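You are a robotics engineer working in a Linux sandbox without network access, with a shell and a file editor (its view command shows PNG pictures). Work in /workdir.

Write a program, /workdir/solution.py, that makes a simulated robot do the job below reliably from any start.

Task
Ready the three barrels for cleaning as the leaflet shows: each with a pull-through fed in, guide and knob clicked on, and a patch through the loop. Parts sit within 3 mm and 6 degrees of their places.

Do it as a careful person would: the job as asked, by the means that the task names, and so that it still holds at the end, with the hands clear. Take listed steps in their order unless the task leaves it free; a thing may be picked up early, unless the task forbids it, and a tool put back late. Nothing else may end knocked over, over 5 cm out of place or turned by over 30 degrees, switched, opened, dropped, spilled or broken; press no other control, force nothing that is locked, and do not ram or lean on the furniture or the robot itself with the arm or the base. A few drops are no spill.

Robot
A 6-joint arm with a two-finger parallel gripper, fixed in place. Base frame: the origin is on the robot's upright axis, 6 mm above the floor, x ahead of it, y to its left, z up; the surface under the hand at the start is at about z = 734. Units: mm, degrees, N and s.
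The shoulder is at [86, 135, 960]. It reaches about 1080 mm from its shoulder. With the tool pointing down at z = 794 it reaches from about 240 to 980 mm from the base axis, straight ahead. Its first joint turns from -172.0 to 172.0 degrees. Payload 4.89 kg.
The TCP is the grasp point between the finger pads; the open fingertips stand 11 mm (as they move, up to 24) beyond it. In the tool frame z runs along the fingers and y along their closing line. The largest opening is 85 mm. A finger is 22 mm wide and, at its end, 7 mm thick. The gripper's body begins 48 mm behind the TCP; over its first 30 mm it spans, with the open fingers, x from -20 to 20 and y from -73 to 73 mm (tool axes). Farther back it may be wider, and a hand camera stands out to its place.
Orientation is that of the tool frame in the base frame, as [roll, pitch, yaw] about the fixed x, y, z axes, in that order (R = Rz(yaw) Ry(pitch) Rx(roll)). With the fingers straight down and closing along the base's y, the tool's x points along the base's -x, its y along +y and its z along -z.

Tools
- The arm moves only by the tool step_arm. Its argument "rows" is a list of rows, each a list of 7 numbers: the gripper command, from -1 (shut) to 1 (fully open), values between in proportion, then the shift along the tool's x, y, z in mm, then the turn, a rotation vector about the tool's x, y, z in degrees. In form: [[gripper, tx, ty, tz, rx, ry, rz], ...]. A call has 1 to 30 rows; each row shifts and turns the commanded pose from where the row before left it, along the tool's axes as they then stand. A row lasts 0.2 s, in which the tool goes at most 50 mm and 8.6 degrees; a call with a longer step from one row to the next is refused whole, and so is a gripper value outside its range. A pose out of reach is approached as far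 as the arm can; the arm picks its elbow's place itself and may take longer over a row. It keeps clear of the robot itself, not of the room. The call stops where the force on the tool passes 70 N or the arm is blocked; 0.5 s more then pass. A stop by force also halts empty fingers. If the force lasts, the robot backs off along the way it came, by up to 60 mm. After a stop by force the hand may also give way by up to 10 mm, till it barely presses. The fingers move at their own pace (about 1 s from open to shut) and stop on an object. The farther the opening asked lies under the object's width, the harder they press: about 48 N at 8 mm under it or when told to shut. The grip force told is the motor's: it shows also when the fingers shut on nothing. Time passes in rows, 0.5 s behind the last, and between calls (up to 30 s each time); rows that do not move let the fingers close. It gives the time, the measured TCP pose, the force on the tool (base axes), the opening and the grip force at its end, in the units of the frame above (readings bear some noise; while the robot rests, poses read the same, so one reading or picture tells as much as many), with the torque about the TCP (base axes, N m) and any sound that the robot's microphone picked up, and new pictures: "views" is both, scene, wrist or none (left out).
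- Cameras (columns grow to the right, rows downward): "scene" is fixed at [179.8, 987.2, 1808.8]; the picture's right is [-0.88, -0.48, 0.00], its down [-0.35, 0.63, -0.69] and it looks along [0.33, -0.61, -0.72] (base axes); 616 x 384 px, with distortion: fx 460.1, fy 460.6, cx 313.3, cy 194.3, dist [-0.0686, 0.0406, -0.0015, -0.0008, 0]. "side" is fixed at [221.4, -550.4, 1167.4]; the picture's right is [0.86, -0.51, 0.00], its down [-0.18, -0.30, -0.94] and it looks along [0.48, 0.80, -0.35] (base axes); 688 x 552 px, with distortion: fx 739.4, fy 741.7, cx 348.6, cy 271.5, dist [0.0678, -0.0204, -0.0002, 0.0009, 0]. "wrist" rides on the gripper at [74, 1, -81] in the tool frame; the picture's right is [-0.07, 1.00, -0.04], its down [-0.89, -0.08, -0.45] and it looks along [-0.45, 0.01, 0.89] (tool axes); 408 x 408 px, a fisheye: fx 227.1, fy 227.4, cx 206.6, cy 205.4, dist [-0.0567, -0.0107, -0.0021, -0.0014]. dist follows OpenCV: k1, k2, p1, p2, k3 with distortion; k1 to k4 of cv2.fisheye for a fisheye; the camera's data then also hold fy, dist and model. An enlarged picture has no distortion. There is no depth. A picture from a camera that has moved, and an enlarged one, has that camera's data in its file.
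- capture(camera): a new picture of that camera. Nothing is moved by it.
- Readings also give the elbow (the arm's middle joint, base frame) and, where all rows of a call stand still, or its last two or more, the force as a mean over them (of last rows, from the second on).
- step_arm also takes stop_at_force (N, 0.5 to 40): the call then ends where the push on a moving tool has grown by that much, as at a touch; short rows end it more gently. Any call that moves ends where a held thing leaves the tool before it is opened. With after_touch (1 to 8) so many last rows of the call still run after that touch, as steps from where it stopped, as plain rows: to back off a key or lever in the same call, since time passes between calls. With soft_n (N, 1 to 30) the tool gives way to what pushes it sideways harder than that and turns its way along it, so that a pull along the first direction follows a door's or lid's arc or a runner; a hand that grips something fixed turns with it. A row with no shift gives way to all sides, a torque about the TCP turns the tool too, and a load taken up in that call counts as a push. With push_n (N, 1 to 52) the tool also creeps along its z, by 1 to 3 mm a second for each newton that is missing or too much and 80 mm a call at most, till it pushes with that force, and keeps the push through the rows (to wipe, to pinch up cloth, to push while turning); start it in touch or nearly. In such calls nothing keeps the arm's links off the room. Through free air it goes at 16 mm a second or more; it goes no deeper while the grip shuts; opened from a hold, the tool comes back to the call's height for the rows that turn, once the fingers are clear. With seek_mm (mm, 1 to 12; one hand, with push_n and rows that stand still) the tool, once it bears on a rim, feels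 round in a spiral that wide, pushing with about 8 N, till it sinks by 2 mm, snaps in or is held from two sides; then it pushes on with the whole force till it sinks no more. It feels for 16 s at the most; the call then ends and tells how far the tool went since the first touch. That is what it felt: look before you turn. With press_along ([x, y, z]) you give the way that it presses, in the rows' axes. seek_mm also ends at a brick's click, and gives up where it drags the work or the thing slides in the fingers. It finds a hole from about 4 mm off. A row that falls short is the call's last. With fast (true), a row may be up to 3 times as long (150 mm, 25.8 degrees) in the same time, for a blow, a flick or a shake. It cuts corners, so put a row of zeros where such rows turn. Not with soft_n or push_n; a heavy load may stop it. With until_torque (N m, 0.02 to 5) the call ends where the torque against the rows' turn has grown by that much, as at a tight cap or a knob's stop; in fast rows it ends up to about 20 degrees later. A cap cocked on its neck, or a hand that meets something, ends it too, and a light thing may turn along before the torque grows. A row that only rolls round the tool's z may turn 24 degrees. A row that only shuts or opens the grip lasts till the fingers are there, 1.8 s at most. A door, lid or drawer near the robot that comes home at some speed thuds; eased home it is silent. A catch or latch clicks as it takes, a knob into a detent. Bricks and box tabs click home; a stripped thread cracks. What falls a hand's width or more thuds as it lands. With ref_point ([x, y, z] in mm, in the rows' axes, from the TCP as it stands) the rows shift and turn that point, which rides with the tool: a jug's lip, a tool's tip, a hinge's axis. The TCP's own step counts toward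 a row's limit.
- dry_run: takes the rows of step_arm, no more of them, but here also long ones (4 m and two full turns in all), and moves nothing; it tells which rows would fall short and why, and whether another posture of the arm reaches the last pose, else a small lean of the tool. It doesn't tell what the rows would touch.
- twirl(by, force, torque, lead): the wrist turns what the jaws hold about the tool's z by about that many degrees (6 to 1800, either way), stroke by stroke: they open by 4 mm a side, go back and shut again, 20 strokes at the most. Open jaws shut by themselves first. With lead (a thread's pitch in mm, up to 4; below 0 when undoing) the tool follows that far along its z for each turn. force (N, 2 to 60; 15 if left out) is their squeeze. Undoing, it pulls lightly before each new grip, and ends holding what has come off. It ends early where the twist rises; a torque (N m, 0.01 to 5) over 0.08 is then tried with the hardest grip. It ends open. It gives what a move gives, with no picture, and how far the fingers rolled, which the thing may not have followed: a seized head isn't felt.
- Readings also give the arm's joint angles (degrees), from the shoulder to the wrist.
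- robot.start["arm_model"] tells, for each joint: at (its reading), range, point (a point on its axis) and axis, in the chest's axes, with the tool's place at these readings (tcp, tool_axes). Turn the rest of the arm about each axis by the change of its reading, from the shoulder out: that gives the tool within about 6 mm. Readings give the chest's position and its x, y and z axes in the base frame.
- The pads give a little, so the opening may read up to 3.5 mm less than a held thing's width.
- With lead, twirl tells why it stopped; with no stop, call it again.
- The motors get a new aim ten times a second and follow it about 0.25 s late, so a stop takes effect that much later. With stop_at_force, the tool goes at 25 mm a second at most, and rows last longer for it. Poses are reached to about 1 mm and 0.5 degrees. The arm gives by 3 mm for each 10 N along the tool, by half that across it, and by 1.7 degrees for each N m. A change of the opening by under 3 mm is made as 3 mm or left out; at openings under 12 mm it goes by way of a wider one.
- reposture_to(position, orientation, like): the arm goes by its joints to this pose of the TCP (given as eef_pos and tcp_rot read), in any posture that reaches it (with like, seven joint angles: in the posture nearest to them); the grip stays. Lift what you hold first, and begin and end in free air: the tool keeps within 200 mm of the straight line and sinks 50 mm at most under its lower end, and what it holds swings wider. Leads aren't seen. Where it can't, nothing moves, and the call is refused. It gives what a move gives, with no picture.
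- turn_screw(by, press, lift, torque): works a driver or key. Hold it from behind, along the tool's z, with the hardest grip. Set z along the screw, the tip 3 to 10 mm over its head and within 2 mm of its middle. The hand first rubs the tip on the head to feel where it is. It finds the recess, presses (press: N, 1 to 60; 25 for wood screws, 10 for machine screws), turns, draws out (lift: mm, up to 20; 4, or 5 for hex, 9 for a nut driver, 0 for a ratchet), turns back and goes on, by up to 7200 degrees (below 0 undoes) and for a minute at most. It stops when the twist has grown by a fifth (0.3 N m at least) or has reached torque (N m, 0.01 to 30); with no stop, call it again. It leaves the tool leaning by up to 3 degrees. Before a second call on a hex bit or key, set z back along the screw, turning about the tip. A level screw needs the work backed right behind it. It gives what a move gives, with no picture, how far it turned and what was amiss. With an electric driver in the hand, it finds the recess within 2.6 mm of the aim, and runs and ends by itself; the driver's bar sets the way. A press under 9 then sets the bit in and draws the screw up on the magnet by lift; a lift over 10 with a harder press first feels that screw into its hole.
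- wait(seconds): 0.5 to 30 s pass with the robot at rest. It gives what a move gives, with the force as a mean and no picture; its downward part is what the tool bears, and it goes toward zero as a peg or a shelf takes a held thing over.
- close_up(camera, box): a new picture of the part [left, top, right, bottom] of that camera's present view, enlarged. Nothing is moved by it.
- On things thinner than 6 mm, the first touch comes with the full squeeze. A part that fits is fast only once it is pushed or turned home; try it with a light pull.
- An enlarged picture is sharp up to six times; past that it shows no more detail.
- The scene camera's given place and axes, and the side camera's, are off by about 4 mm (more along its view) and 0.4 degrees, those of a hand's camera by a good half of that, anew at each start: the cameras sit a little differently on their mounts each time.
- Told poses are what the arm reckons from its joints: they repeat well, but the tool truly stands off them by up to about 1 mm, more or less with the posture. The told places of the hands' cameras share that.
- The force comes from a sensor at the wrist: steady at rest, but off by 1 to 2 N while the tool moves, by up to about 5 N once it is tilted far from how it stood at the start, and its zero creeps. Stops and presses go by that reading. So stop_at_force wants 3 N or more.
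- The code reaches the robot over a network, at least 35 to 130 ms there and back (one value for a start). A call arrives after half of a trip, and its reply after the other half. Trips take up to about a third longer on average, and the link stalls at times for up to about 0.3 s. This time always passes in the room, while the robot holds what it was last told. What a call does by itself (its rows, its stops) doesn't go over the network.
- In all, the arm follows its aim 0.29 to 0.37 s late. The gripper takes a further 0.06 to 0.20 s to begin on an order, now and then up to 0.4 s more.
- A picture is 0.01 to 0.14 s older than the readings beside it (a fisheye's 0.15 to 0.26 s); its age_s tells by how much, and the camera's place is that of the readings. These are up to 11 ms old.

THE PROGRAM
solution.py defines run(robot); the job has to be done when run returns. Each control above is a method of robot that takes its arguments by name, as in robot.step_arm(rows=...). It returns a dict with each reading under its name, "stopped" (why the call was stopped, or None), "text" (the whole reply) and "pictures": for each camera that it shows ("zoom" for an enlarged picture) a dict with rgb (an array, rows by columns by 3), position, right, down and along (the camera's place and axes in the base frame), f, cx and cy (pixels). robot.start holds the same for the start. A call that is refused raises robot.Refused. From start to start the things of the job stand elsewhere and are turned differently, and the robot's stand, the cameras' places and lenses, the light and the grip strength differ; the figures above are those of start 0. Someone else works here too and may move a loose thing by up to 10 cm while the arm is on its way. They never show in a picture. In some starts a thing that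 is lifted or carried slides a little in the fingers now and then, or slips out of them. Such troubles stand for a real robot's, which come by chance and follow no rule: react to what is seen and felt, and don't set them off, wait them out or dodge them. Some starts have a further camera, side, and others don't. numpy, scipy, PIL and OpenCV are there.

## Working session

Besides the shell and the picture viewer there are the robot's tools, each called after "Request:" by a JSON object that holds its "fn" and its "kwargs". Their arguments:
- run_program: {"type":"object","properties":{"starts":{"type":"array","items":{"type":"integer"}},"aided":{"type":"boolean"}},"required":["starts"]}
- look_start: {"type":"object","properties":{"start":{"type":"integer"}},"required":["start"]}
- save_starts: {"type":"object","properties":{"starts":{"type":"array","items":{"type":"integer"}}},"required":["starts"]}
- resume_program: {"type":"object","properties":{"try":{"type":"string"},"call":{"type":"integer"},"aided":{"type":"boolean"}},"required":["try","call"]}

Start 0 reads:
clock: 0.0
eef_pos: [559.2, 39.5, 1025.9]
tcp_rot: [180.0, 0.0, -180.0]
force: [0.0, 0.0, 0.0]
moment: [0.0, 0.0, 0.0]
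grip_width: 85.2
grip_force: 0.1
joint angles: [-11.0, 1.1, 0.0, 106.2, 107.4, 90.0, -11.0]
elbow: [70.0, 4.9, 1384.9]
chest position: [0.0, 0.1, 959.9]
chest axes: [[1.0, 0.0, 0.0], [0.0, 1.0, 0.0], [0.0, 0.0, 1.0]]
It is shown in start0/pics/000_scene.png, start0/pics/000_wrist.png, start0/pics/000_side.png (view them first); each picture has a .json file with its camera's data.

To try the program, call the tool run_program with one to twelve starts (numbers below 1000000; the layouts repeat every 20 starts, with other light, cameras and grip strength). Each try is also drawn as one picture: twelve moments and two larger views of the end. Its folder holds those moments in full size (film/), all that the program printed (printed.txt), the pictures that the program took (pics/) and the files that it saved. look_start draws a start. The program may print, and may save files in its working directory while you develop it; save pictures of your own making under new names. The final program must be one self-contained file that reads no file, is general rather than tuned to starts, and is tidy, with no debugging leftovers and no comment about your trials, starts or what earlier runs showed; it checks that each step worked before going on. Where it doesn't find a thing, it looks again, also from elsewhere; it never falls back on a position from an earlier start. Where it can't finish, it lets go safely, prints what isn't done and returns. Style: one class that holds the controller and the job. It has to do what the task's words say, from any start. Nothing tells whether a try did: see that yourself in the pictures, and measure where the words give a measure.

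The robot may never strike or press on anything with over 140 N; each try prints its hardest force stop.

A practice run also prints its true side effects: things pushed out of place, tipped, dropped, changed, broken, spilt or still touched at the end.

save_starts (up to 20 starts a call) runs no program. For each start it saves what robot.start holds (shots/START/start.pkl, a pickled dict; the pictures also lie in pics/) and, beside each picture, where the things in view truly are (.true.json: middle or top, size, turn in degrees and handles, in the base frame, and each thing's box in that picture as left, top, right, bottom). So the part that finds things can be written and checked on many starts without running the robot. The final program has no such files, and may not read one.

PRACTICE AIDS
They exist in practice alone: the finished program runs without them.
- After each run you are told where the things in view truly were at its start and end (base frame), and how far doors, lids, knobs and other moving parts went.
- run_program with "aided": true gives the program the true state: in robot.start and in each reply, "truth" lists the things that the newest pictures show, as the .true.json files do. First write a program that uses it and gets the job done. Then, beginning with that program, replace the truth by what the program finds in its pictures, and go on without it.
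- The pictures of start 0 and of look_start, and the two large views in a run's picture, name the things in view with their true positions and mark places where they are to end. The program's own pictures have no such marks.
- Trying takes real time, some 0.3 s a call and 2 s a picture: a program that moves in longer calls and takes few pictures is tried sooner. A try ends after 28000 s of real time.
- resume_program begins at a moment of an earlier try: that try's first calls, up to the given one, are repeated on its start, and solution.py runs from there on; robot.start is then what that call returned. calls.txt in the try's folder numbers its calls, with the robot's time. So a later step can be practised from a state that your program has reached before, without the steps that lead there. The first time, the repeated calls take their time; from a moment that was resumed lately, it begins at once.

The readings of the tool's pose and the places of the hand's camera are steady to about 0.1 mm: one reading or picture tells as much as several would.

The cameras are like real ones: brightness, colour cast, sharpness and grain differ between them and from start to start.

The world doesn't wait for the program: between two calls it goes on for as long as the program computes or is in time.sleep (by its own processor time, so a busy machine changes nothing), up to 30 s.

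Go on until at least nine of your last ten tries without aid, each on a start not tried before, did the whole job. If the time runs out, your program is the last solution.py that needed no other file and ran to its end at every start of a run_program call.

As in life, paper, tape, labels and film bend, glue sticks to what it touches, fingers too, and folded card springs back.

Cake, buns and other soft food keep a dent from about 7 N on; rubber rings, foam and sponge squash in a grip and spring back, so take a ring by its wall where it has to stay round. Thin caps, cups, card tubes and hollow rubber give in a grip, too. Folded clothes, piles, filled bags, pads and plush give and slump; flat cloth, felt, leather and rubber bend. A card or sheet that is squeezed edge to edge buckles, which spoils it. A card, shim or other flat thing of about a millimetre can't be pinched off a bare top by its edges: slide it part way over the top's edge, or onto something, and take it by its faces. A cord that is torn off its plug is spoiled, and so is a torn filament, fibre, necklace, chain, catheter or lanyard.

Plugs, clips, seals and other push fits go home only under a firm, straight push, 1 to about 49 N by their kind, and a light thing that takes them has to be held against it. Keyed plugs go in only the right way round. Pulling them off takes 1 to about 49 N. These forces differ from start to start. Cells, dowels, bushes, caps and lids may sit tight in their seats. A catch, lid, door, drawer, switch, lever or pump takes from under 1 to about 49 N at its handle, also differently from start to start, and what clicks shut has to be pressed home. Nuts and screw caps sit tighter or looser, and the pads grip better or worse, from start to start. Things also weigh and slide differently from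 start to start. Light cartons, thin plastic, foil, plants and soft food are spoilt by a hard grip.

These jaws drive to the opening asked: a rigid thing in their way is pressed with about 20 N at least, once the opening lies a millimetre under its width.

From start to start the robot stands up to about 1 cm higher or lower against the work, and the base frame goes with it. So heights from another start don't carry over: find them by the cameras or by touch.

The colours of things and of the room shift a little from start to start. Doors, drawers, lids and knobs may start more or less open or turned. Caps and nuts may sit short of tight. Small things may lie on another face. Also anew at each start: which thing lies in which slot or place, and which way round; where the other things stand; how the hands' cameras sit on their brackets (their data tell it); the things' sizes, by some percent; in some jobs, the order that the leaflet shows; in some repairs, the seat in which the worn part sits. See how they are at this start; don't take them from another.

```bash
cd /workdir; ls -laR . | head -50; cat start0/pics/*.json; nproc; free -g
```

```text
.:
total 16
drwxr-xr-x  4 agent agent 4096 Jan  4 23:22 .
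drwxr-xr-x 22 root  root  4096 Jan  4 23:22 ..
drwxr-xr-x  2 agent agent 4096 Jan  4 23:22 pics
drwxr-xr-x  3 agent agent 4096 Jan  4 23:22 start0

./pics:
total 8
drwxr-xr-x 2 agent agent 4096 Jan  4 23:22 .
drwxr-xr-x 4 agent agent 4096 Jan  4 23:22 ..

./start0:
total 12
drwxr-xr-x 3 agent agent 4096 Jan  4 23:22 .
drwxr-xr-x 4 agent agent 4096 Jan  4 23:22 ..
drwxr-xr-x 2 agent agent 4096 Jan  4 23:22 pics

./start0/pics:
total 1088
drwxr-xr-x 2 agent agent   4096 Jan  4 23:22 .
drwxr-xr-x 3 agent agent   4096 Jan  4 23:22 ..
-rw-r--r-- 1 agent agent    277 Jan  1  1970 000_scene.json
-rw-r--r-- 1 agent agent 346321 Jan  1  1970 000_scene.png
-rw-r--r-- 1 agent agent    275 Jan  1  1970 000_side.json
-rw-r--r-- 1 agent agent 480948 Jan  1  1970 000_side.png
-rw-r--r-- 1 agent agent    273 Jan  1  1970 000_wrist.json
-rw-r--r-- 1 agent agent 260825 Jan  1  1970 000_wrist.png
{"position": [179.8, 987.2, 1808.8], "right": [-0.8766, -0.4812, 0.0], "down": [-0.3468, 0.6318, -0.6933], "along": [0.3336, -0.6077, -0.7207], "f": 460.1, "cx": 313.3, "cy": 194.3, "fy": 460.6, "dist": [-0.0686, 0.0406, -0.0015, -0.0008, 0], "model": "radial", "age_s": 0.111}{"position": [221.4, -550.4, 1167.4], "right": [0.8578, -0.514, 0.0], "down": [-0.1806, -0.3014, -0.9363], "along": [0.4812, 0.8031, -0.3513], "f": 739.4, "cx": 348.6, "cy": 271.5, "fy": 741.7, "dist": [0.0678, -0.0204, -0.0002, 0.0009, 0], "model": "radial", "age_s": 0.106}{"position": [487.6, 41.8, 1107.1], "right": [0.0663, 0.997, 0.0391], "down": [0.8908, -0.0769, 0.4479], "along": [0.4495, 0.0051, -0.8932], "f": 227.1, "cx": 206.6, "cy": 205.4, "fy": 227.4, "dist": [-0.0567, -0.0107, -0.0021, -0.0014], "model": "fisheye", "age_s": 0.211}2
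               total        used        free      shared  buff/cache   available
Mem:               3           0           3           0           0           3
Swap:              0           0           0
```

View /workdir/start0/pics/000_scene.png

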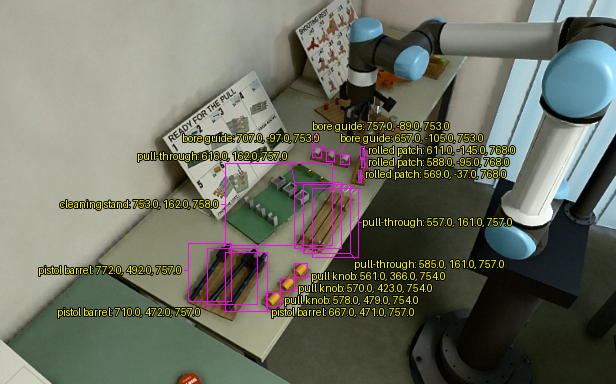

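View /workdir/start0/pics/000_wrist.png

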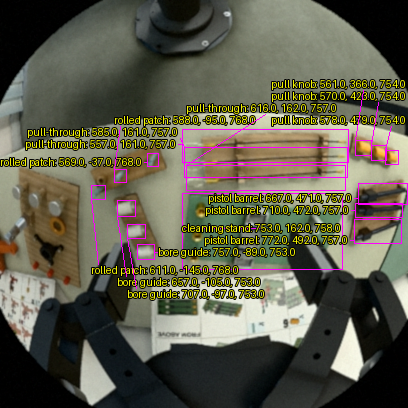

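View /workdir/start0/pics/000_side.png

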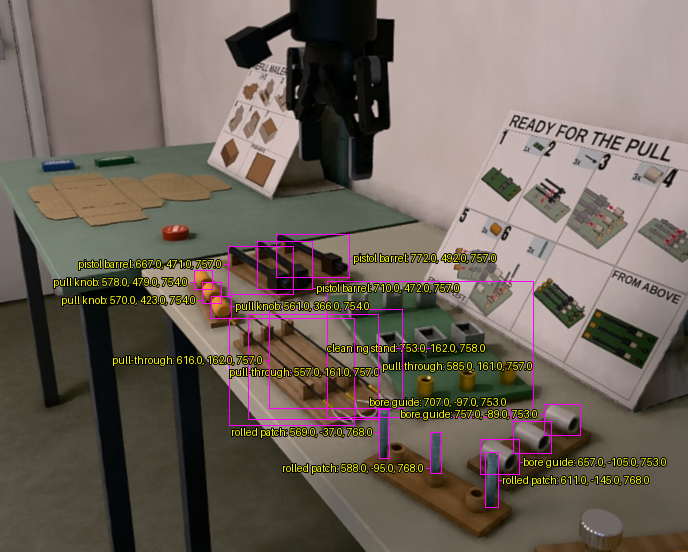

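Request:
{"fn": "save_starts", "kwargs": {"starts": [0,1,2,3,4,5,6,7,8,9,10,11,12,13,14,15,16,17,18,19]}}

```text
shots/0: start.pkl, pics/000_scene.true.json, pics/000_wrist.true.json, pics/000_side.true.json
shots/1: start.pkl, pics/000_scene.true.json, pics/000_wrist.true.json, pics/000_side.true.json
shots/2: start.pkl, pics/000_scene.true.json, pics/000_wrist.true.json, pics/000_side.true.json
shots/3: start.pkl, pics/000_scene.true.json, pics/000_wrist.true.json, pics/000_side.true.json
shots/4: start.pkl, pics/000_scene.true.json, pics/000_wrist.true.json, pics/000_side.true.json
shots/5: start.pkl, pics/000_scene.true.json, pics/000_wrist.true.json, pics/000_side.true.json
shots/6: start.pkl, pics/000_scene.true.json, pics/000_wrist.true.json, pics/000_side.true.json
shots/7: start.pkl, pics/000_scene.true.json, pics/000_wrist.true.json, pics/000_side.true.json
shots/8: start.pkl, pics/000_scene.true.json, pics/000_wrist.true.json, pics/000_side.true.json
shots/9: start.pkl, pics/000_scene.true.json, pics/000_wrist.true.json, pics/000_side.true.json
shots/10: start.pkl, pics/000_scene.true.json, pics/000_wrist.true.json, pics/000_side.true.json
shots/11: start.pkl, pics/000_scene.true.json, pics/000_wrist.true.json, pics/000_side.true.json
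shots/12: start.pkl, pics/000_scene.true.json, pics/000_wrist.true.json, pics/000_side.true.json
shots/13: start.pkl, pics/000_scene.true.json, pics/000_wrist.true.json, pics/000_side.true.json
shots/14: start.pkl, pics/000_scene.true.json, pics/000_wrist.true.json, pics/000_side.true.json
shots/15: start.pkl, pics/000_scene.true.json, pics/000_wrist.true.json, pics/000_side.true.json
shots/16: start.pkl, pics/000_scene.true.json, pics/000_wrist.true.json, pics/000_side.true.json
shots/17: start.pkl, pics/000_scene.true.json, pics/000_wrist.true.json, pics/000_side.true.json
shots/18: start.pkl, pics/000_scene.true.json, pics/000_wrist.true.json, pics/000_side.true.json
shots/19: start.pkl, pics/000_scene.true.json, pics/000_wrist.true.json, pics/000_side.true.json
```

```bash
cd /workdir; cat > solution.py <<'EOF'
import numpy as np, json
from PIL import Image
def run(robot):
    s = robot.start
    print({k:v for k,v in s.items() if k!='pictures'})
    for name,cam,box in [('a','side',[420,100,688,410]),('b','side',[470,120,600,250]),('c','side',[560,140,688,290]),('d','side',[420,200,540,320]),('e','side',[510,230,688,400]),('f','side',[320,270,550,420]),('g','side',[210,290,400,440]),('h','side',[350,390,600,540]),('i','side',[180,220,360,330]),('j','scene',[155,65,300,225])]:
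        r = robot.close_up(camera=cam, box=box)
        print(r['text'])
        Image.fromarray(r['pictures']['zoom']['rgb']).save('z_%s.png'%name)
EOF
```

```text
(no output)
```

Request:
{"fn": "run_program", "kwargs": {"starts": [0], "aided": true}}

```text
start 0: the program ran to its end; ended at 2 s after 10 calls; force stops 0; side effects: none; picture: runs/002_start0/film.png
truly, at the start (base frame, mm): cleaning stand middle [753.0, 162.0, 758.0], turned -103.0 degrees; pistol barrel middle [667.0, 471.0, 757.0], turned -86.0 degrees; pull-through middle [557.0, 161.0, 757.0], turned 1.0 degrees; rolled patch middle [569.0, -37.0, 768.0], turned -85.0 degrees; pistol barrel middle [710.0, 472.0, 757.0], turned -92.0 degrees; pull-through middle [585.0, 161.0, 757.0], turned -179.0 degrees; rolled patch middle [588.0, -95.0, 768.0], turned 24.0 degrees; pistol barrel middle [772.0, 492.0, 757.0], turned -84.0 degrees; pull-through middle [616.0, 162.0, 757.0], turned 1.0 degrees; rolled patch middle [611.0, -145.0, 768.0], turned 24.0 degrees; bore guide middle [657.0, -105.0, 753.0], turned -81.0 degrees; pull knob middle [578.0, 479.0, 754.0], turned 144.0 degrees; bore guide middle [707.0, -97.0, 753.0], turned -81.0 degrees; pull knob middle [570.0, 423.0, 754.0], turned 170.0 degrees; bore guide middle [757.0, -89.0, 753.0], turned -81.0 degrees; pull knob middle [561.0, 366.0, 754.0], turned 170.0 degrees
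truly, at the end (base frame, mm): cleaning stand middle [753.0, 162.0, 758.0], turned -103.0 degrees; pistol barrel middle [667.0, 471.0, 757.0], turned -86.0 degrees; pull-through middle [557.0, 161.0, 757.0], turned 1.0 degrees; rolled patch middle [569.0, -37.0, 768.0], turned -85.0 degrees; pistol barrel middle [710.0, 472.0, 757.0], turned -92.0 degrees; pull-through middle [585.0, 161.0, 757.0], turned -179.0 degrees; rolled patch middle [588.0, -95.0, 768.0], turned 24.0 degrees; pistol barrel middle [772.0, 492.0, 757.0], turned -84.0 degrees; pull-through middle [616.0, 162.0, 757.0], turned 1.0 degrees; rolled patch middle [611.0, -145.0, 768.0], turned 24.0 degrees; bore guide middle [657.0, -105.0, 753.0], turned -81.0 degrees; pull knob middle [578.0, 479.0, 754.0], turned 144.0 degrees; bore guide middle [707.0, -97.0, 753.0], turned -81.0 degrees; pull knob middle [570.0, 423.0, 754.0], turned 170.0 degrees; bore guide middle [757.0, -89.0, 753.0], turned -81.0 degrees; pull knob middle [561.0, 366.0, 754.0], turned 170.0 degrees
[9.0, 9.0, 52.0], 'yaw': 24.0, 'tilt': 0, 'foot_top_z': [742.0, 794.0]}, {'name': 'pistol barrel', 'centre': [772.0, 492.0, 757.0], 'size': [30.0, 20.0, 195.0], 'yaw': -84.0, 'tilt': 90, 'foot_top_z': [741.0, 772.0]}, {'name': 'pull-through', 'centre': [616.0, 162.0, 757.0], 'size': [5.0, 21.0, 304.0], 'yaw': 1.0, 'tilt': 90, 'foot_top_z': [751.0, 763.0]}, {'name': 'rolled patch', 'centre': [611.0, -145.0, 768.0], 'size': [9.0, 9.0, 52.0], 'yaw': 24.0, 'tilt': 0, 'foot_top_z': [742.0, 794.0]}, {'name': 'bore guide', 'centre': [657.0, -105.0, 753.0], 'size': [21.0, 22.0, 28.0], 'yaw': -81.0, 'tilt': 90, 'foot_top_z': [743.0, 763.0]}, {'name': 'pull knob', 'centre': [578.0, 479.0, 754.0], 'size': [22.0, 22.0, 32.0], 'yaw': 144.0,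 'tilt': 90, 'foot_top_z': [743.0, 765.0]}, {'name': 'bore guide', 'centre': [707.0, -97.0, 753.0], 'size': [21.0, 22.0, 28.0], 'yaw': -81.0, 'tilt': 90, 'foot_top_z': [743.0, 763.0]}, {'name': 'pull knob', 'centre': [570.0, 423.0, 754.0], 'size': [22.0, 22.0, 32.0], 'yaw': 170.0, 'tilt': 90, 'foot_top_z': [742.0, 765.0]}, {'name': 'bore guide', 'centre': [757.0, -89.0, 753.0], 'size': [21.0, 22.0, 28.0], 'yaw': -81.0, 'tilt': 90, 'foot_top_z': [743.0, 763.0]}, {'name': 'pull knob', 'centre': [561.0, 366.0, 754.0], 'size': [22.0, 22.0, 32.0], 'yaw': 170.0, 'tilt': 90, 'foot_top_z': [742.0, 765.0]}], 'arm_model': {'at': [-10.98, 1.13, 0.0, 106.23, 107.38, 90.01, -11.0], 'range': [[-170.0, 170.0], [-95.0, 112.0], [0.0, 0.0], [2.0, 164.0], [-66.0, 273.0], [-170.0, 170.0], [-175.0, 175.0]], 'point': [[60.0, 0.0, 0.0], [86.3, 135.5, 0.0], [86.3, 135.5, 0.0], [69.6, 5.3, 424.9], [436.9, -66.0, 307.9], [461.1, 58.7, 307.9], [559.3, 39.6, 208.0]], 'axis': [[0.0, 0.0, 1.0], [0.1905, 0.9817, 0.0], [0.0, 0.0, 0.0], [0.1905, 0.9817, 0.0], [-0.1905, -0.9817, 0.0], [-0.9817, 0.1905, -0.0003], [0.0002, -0.0002, -1.0]], 'slides': [False, False, False, False, False, False, False], 'tcp': [559.3, 39.6, 65.9], 'tool_axes': [[-1.0, -0.0003, -0.0002], [-0.0003, 1.0, -0.0002], [0.0002, -0.0002, -1.0]]}}
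1.78 times; it has an f, cx and cy of its own
4.25 times; it has an f, cx and cy of its own
3.69 times; it has an f, cx and cy of its own
4.58 times; it has an f, cx and cy of its own
3.25 times; it has an f, cx and cy of its own
3.01 times; it has an f, cx and cy of its own
3.63 times; it has an f, cx and cy of its own
2.78 times; it has an f, cx and cy of its own
3.83 times; it has an f, cx and cy of its own
2.38 times; it has an f, cx and cy of its own
```

```bash
cd /workdir; ls -R runs/002_start0 | head -80; cat shots/0/pics/000_scene.true.json; echo; head -c 3000 runs/002_start0/printed.txt; python3 -c "
from PIL import Image
import glob
for f in sorted(glob.glob('runs/002_start0/z_*')): print(f, Image.open(f).size)"
```

```text
runs/002_start0:
calls.txt
film
film.png
pics
printed.txt
solution.py
z_a.png
z_b.png
z_c.png
z_d.png
z_e.png
z_f.png
z_g.png
z_h.png
z_i.png
z_j.png

runs/002_start0/film:
00_0s.png
01_0s.png
02_0s.png
03_0s.png
04_0s.png
05_0s.png
06_2s.png
07_2s.png
08_2s.png
09_2s.png
10_2s.png
11_2s.png

runs/002_start0/pics:
000_scene.json
000_scene.png
000_side.json
000_side.png
000_wrist.json
000_wrist.png
001_zoom.json
001_zoom.png
002_zoom.json
002_zoom.png
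003_zoom.json
003_zoom.png
004_zoom.json
004_zoom.png
005_zoom.json
005_zoom.png
006_zoom.json
006_zoom.png
007_zoom.json
007_zoom.png
008_zoom.json
008_zoom.png
009_zoom.json
009_zoom.png
010_zoom.json
010_zoom.png
{"time_s": 0.0, "things": [{"name": "cleaning stand", "centre": [753.0, 162.0, 758.0], "size": [338.0, 145.0, 48.0], "yaw": -103.0, "tilt": 0, "foot_top_z": [734.0, 782.0], "box": [225, 163, 332, 245]}, {"name": "pistol barrel", "centre": [667.0, 471.0, 757.0], "size": [30.0, 20.0, 195.0], "yaw": -86.0, "tilt": 90, "foot_top_z": [741.0, 772.0], "box": [225, 252, 267, 311]}, {"name": "pull-through", "centre": [557.0, 161.0, 757.0], "size": [5.0, 21.0, 304.0], "yaw": 1.0, "tilt": 90, "foot_top_z": [751.0, 763.0], "box": [312, 188, 358, 257]}, {"name": "rolled patch", "centre": [569.0, -37.0, 768.0], "size": [9.0, 9.0, 52.0], "yaw": -85.0, "tilt": 0, "foot_top_z": [742.0, 794.0], "box": [358, 170, 361, 182]}, {"name": "pistol barrel", "centre": [710.0, 472.0, 757.0], "size": [30.0, 20.0, 195.0], "yaw": -92.0, "tilt": 90, "foot_top_z": [741.0, 772.0], "box": [207, 248, 257, 304]}, {"name": "pull-through", "centre": [585.0, 161.0, 757.0], "size": [5.0, 21.0, 304.0], "yaw": -179.0, "tilt": 90, "foot_top_z": [751.0, 763.0], "box": [303, 184, 350, 253]}, {"name": "rolled patch", "centre": [588.0, -95.0, 768.0], "size": [9.0, 9.0, 52.0], "yaw": 24.0, "tilt": 0, "foot_top_z": [742.0, 794.0], "box": [361, 157, 364, 167]}, {"name": "pistol barrel", "centre": [772.0, 492.0, 757.0], "size": [30.0, 20.0, 195.0], "yaw": -84.0, "tilt": 90, "foot_top_z": [741.0, 772.0], "box": [188, 243, 231, 301]}, {"name": "pull-through", "centre": [616.0, 162.0, 757.0], "size": [5.0, 21.0, 304.0], "yaw": 1.0, "tilt": 90, "foot_top_z": [751.0, 763.0], "box": [294, 182, 341, 248]}, {"name": "rolled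 patch", "centre": [611.0, -145.0, 768.0], "size": [9.0, 9.0, 52.0], "yaw": 24.0, "tilt": 0, "foot_top_z": [742.0, 794.0], "box": [360, 146, 364, 159]}, {"name": "bore guide", "centre": [657.0, -105.0, 753.0], "size": [21.0, 22.0, 28.0], "yaw": -81.0, "tilt": 90, "foot_top_z": [743.0, 763.0], "box": [340, 154, 349, 164]}, {"name": "pull knob", "centre": [578.0, 479.0, 754.0], "size": [22.0, 22.0, 32.0], "yaw": 144.0, "tilt": 90, "foot_top_z": [743.0, 765.0], "box": [266, 292, 280, 306]}, {"name": "bore guide", "centre": [707.0, -97.0, 753.0], "size": [21.0, 22.0, 28.0], "yaw": -81.0, "tilt": 90, "foot_top_z": [743.0, 763.0], "box": [326, 150, 334, 161]}, {"name": "pull knob", "centre": [570.0, 423.0, 754.0], "size": [22.0, 22.0, 32.0], "yaw": 170.0, "tilt": 90, "foot_top_z": [742.0, 765.0], "box": [280, 278, 294, 291]}, {"name": "bore guide", "centre": [757.0, -89.0, 753.0], "size": [21.0, 22.0, 28.0], "yaw": -81.0, "tilt": 90, "foot_top_z": [743.0, 763.0], "box": [312, 147, 321, 157]}, {"name": "pull knob", "centre": [561.0, 366.0, 754.0], "size": [22.0, 22.0, 32.0], "yaw": 170.0, "tilt": 90, "foot_top_z": [742.0, 765.0], "box": [294, 263, 307, 277]}]}
{'stopped': None, 'text': 'clock: 0.0\neef_pos: [559.2, 39.5, 1025.9]\ntcp_rot: [180.0, 0.0, -180.0]\nforce: [0.0, 0.0, 0.0]\nmoment: [0.0, 0.0, 0.0]\ngrip_width: 85.2\ngrip_force: 0.1\njoint angles: [-11.0, 1.1, 0.0, 106.2, 107.4, 90.0, -11.0]\nelbow: [70.0, 4.9, 1384.9]\nchest position: [0.0, 0.1, 959.9]\nchest axes: [[1.0, 0.0, 0.0], [0.0, 1.0, 0.0], [0.0, 0.0, 1.0]]', 'clock': 0.0, 'eef_pos': [559.2, 39.5, 1025.9], 'tcp_rot': [180.0, 0.0, -180.0], 'force': [0.0, 0.0, 0.0], 'moment': [0.0, 0.0, 0.0], 'grip_width': 85.2, 'grip_force': 0.1, 'joint angles': [-11.0, 1.1, 0.0, 106.2, 107.4, 90.0, -11.0], 'elbow': [70.0, 4.9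, 1384.9], 'chest position': [0.0, 0.1, 959.9], 'chest axes': [[1.0, 0.0, 0.0], [0.0, 1.0, 0.0], [0.0, 0.0, 1.0]], 'truth': [{'name': 'cleaning stand', 'centre': [753.0, 162.0, 758.0], 'size': [338.0, 145.0, 48.0], 'yaw': -103.0, 'tilt': 0, 'foot_top_z': [734.0, 782.0]}, {'name': 'pistol barrel', 'centre': [667.0, 471.0, 757.0], 'size': [30.0, 20.0, 195.0], 'yaw': -86.0, 'tilt': 90, 'foot_top_z': [741.0, 772.0]}, {'name': 'pull-through', 'centre': [557.0, 161.0, 757.0], 'size': [5.0, 21.0, 304.0], 'yaw': 1.0, 'tilt': 90, 'foot_top_z': [751.0, 763.0]}, {'name': 'rolled patch', 'centre': [569.0, -37.0, 768.0], 'size': [9.0, 9.0, 52.0], 'yaw': -85.0, 'tilt': 0, 'foot_top_z': [742.0, 794.0]}, {'name': 'pistol barrel', 'centre': [710.0, 472.0, 757.0], 'size': [30.0, 20.0, 195.0], 'yaw': -92.0, 'tilt': 90, 'foot_top_z': [741.0, 772.0]}, {'name': 'pull-through', 'centre': [585.0, 161.0, 757.0], 'size': [5.0, 21.0, 304.0], 'yaw': -179.0, 'tilt': 90, 'foot_top_z': [751.0, 763.0]}, {'name': 'rolled patch', 'centre': [588.0, -95.0, 768.0], 'size': [9.0, 9.0, 52.0], 'yaw': 24.0, 'tilt': 0, 'foot_top_z': [742.0, 794.0]}, {'name': 'pistol barrel', 'centre': [772.0, 492.0, 757.0], 'size': [30.0, 20.0, 195.0], 'yaw': -84.0, 'tilt': 90, 'foot_top_z': [741.0, 772.0]}, {'name': 'pull-through', 'centre': [616.0, 162.0, 757.0], 'size': [5.0, 21.0, 304.0], 'yaw': 1.0, 'tilt': 90, 'foot_top_z': [751.0, 763.0]}, {'name': 'rolled patch', 'centre': [611.0, -145.0, 768.0], 'size': [9.0, 9.0, 52.0], 'yaw': 24.0, 'tilt': 0, 'foot_top_z': [742.0, 794.0]}, {'name': 'bore guide', 'centre': [657.0, -105.0, 753.0], 'size': [21.0, 22.0, 28.0], 'yaw': -81.0, 'tilt': 90, 'foot_top_z': [743.0, 763.0]}, {'name': 'pull knob', 'centre': [578.0, 479.0, 754.0], 'size': [22.0, 22.0, 32.0], 'yaw': 144.0, 'tilt': 90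, 'foot_top_z': [743.0, 765.0]}, {'name': 'bore guide', 'centre': [707.0, -97.0, 753.0], 'size': [21.0, 22.0, 28.0], 'yaw': -81.0, 'tilt': 90, 'foot_top_z': [743.0, 763.0]}, {'name': 'pull knob', 'centre': [570.0, 423.0, 754.0], 'size': [22.0, 22.0, 32.0], 'yaw': 170.0, 'tilt': 90, 'foot_top_z': [742.0, 765.0]}, {'name': 'bore guide', 'centre': [757.0, -89.0, 753.0], 'size': [21.0, 22.0, 28.0], 'yaw': -81.0, 'tilt': 90, 'foot_top_z': [743.0, 763.0]}, {'name': 'pull knob', 'centre': [561.0, 366.0, 754.0], 'size': [22.0, 22.0, 32.0], 'yaw': 170.0, 'tilt': 90, 'foot_runs/002_start0/z_a.png (688, 548)
runs/002_start0/z_b.png (688, 548)
runs/002_start0/z_c.png (688, 548)
runs/002_start0/z_d.png (688, 548)
runs/002_start0/z_e.png (688, 548)
runs/002_start0/z_f.png (688, 548)
runs/002_start0/z_g.png (688, 548)
runs/002_start0/z_h.png (688, 548)
runs/002_start0/z_i.png (688, 548)
runs/002_start0/z_j.png (616, 385)
```

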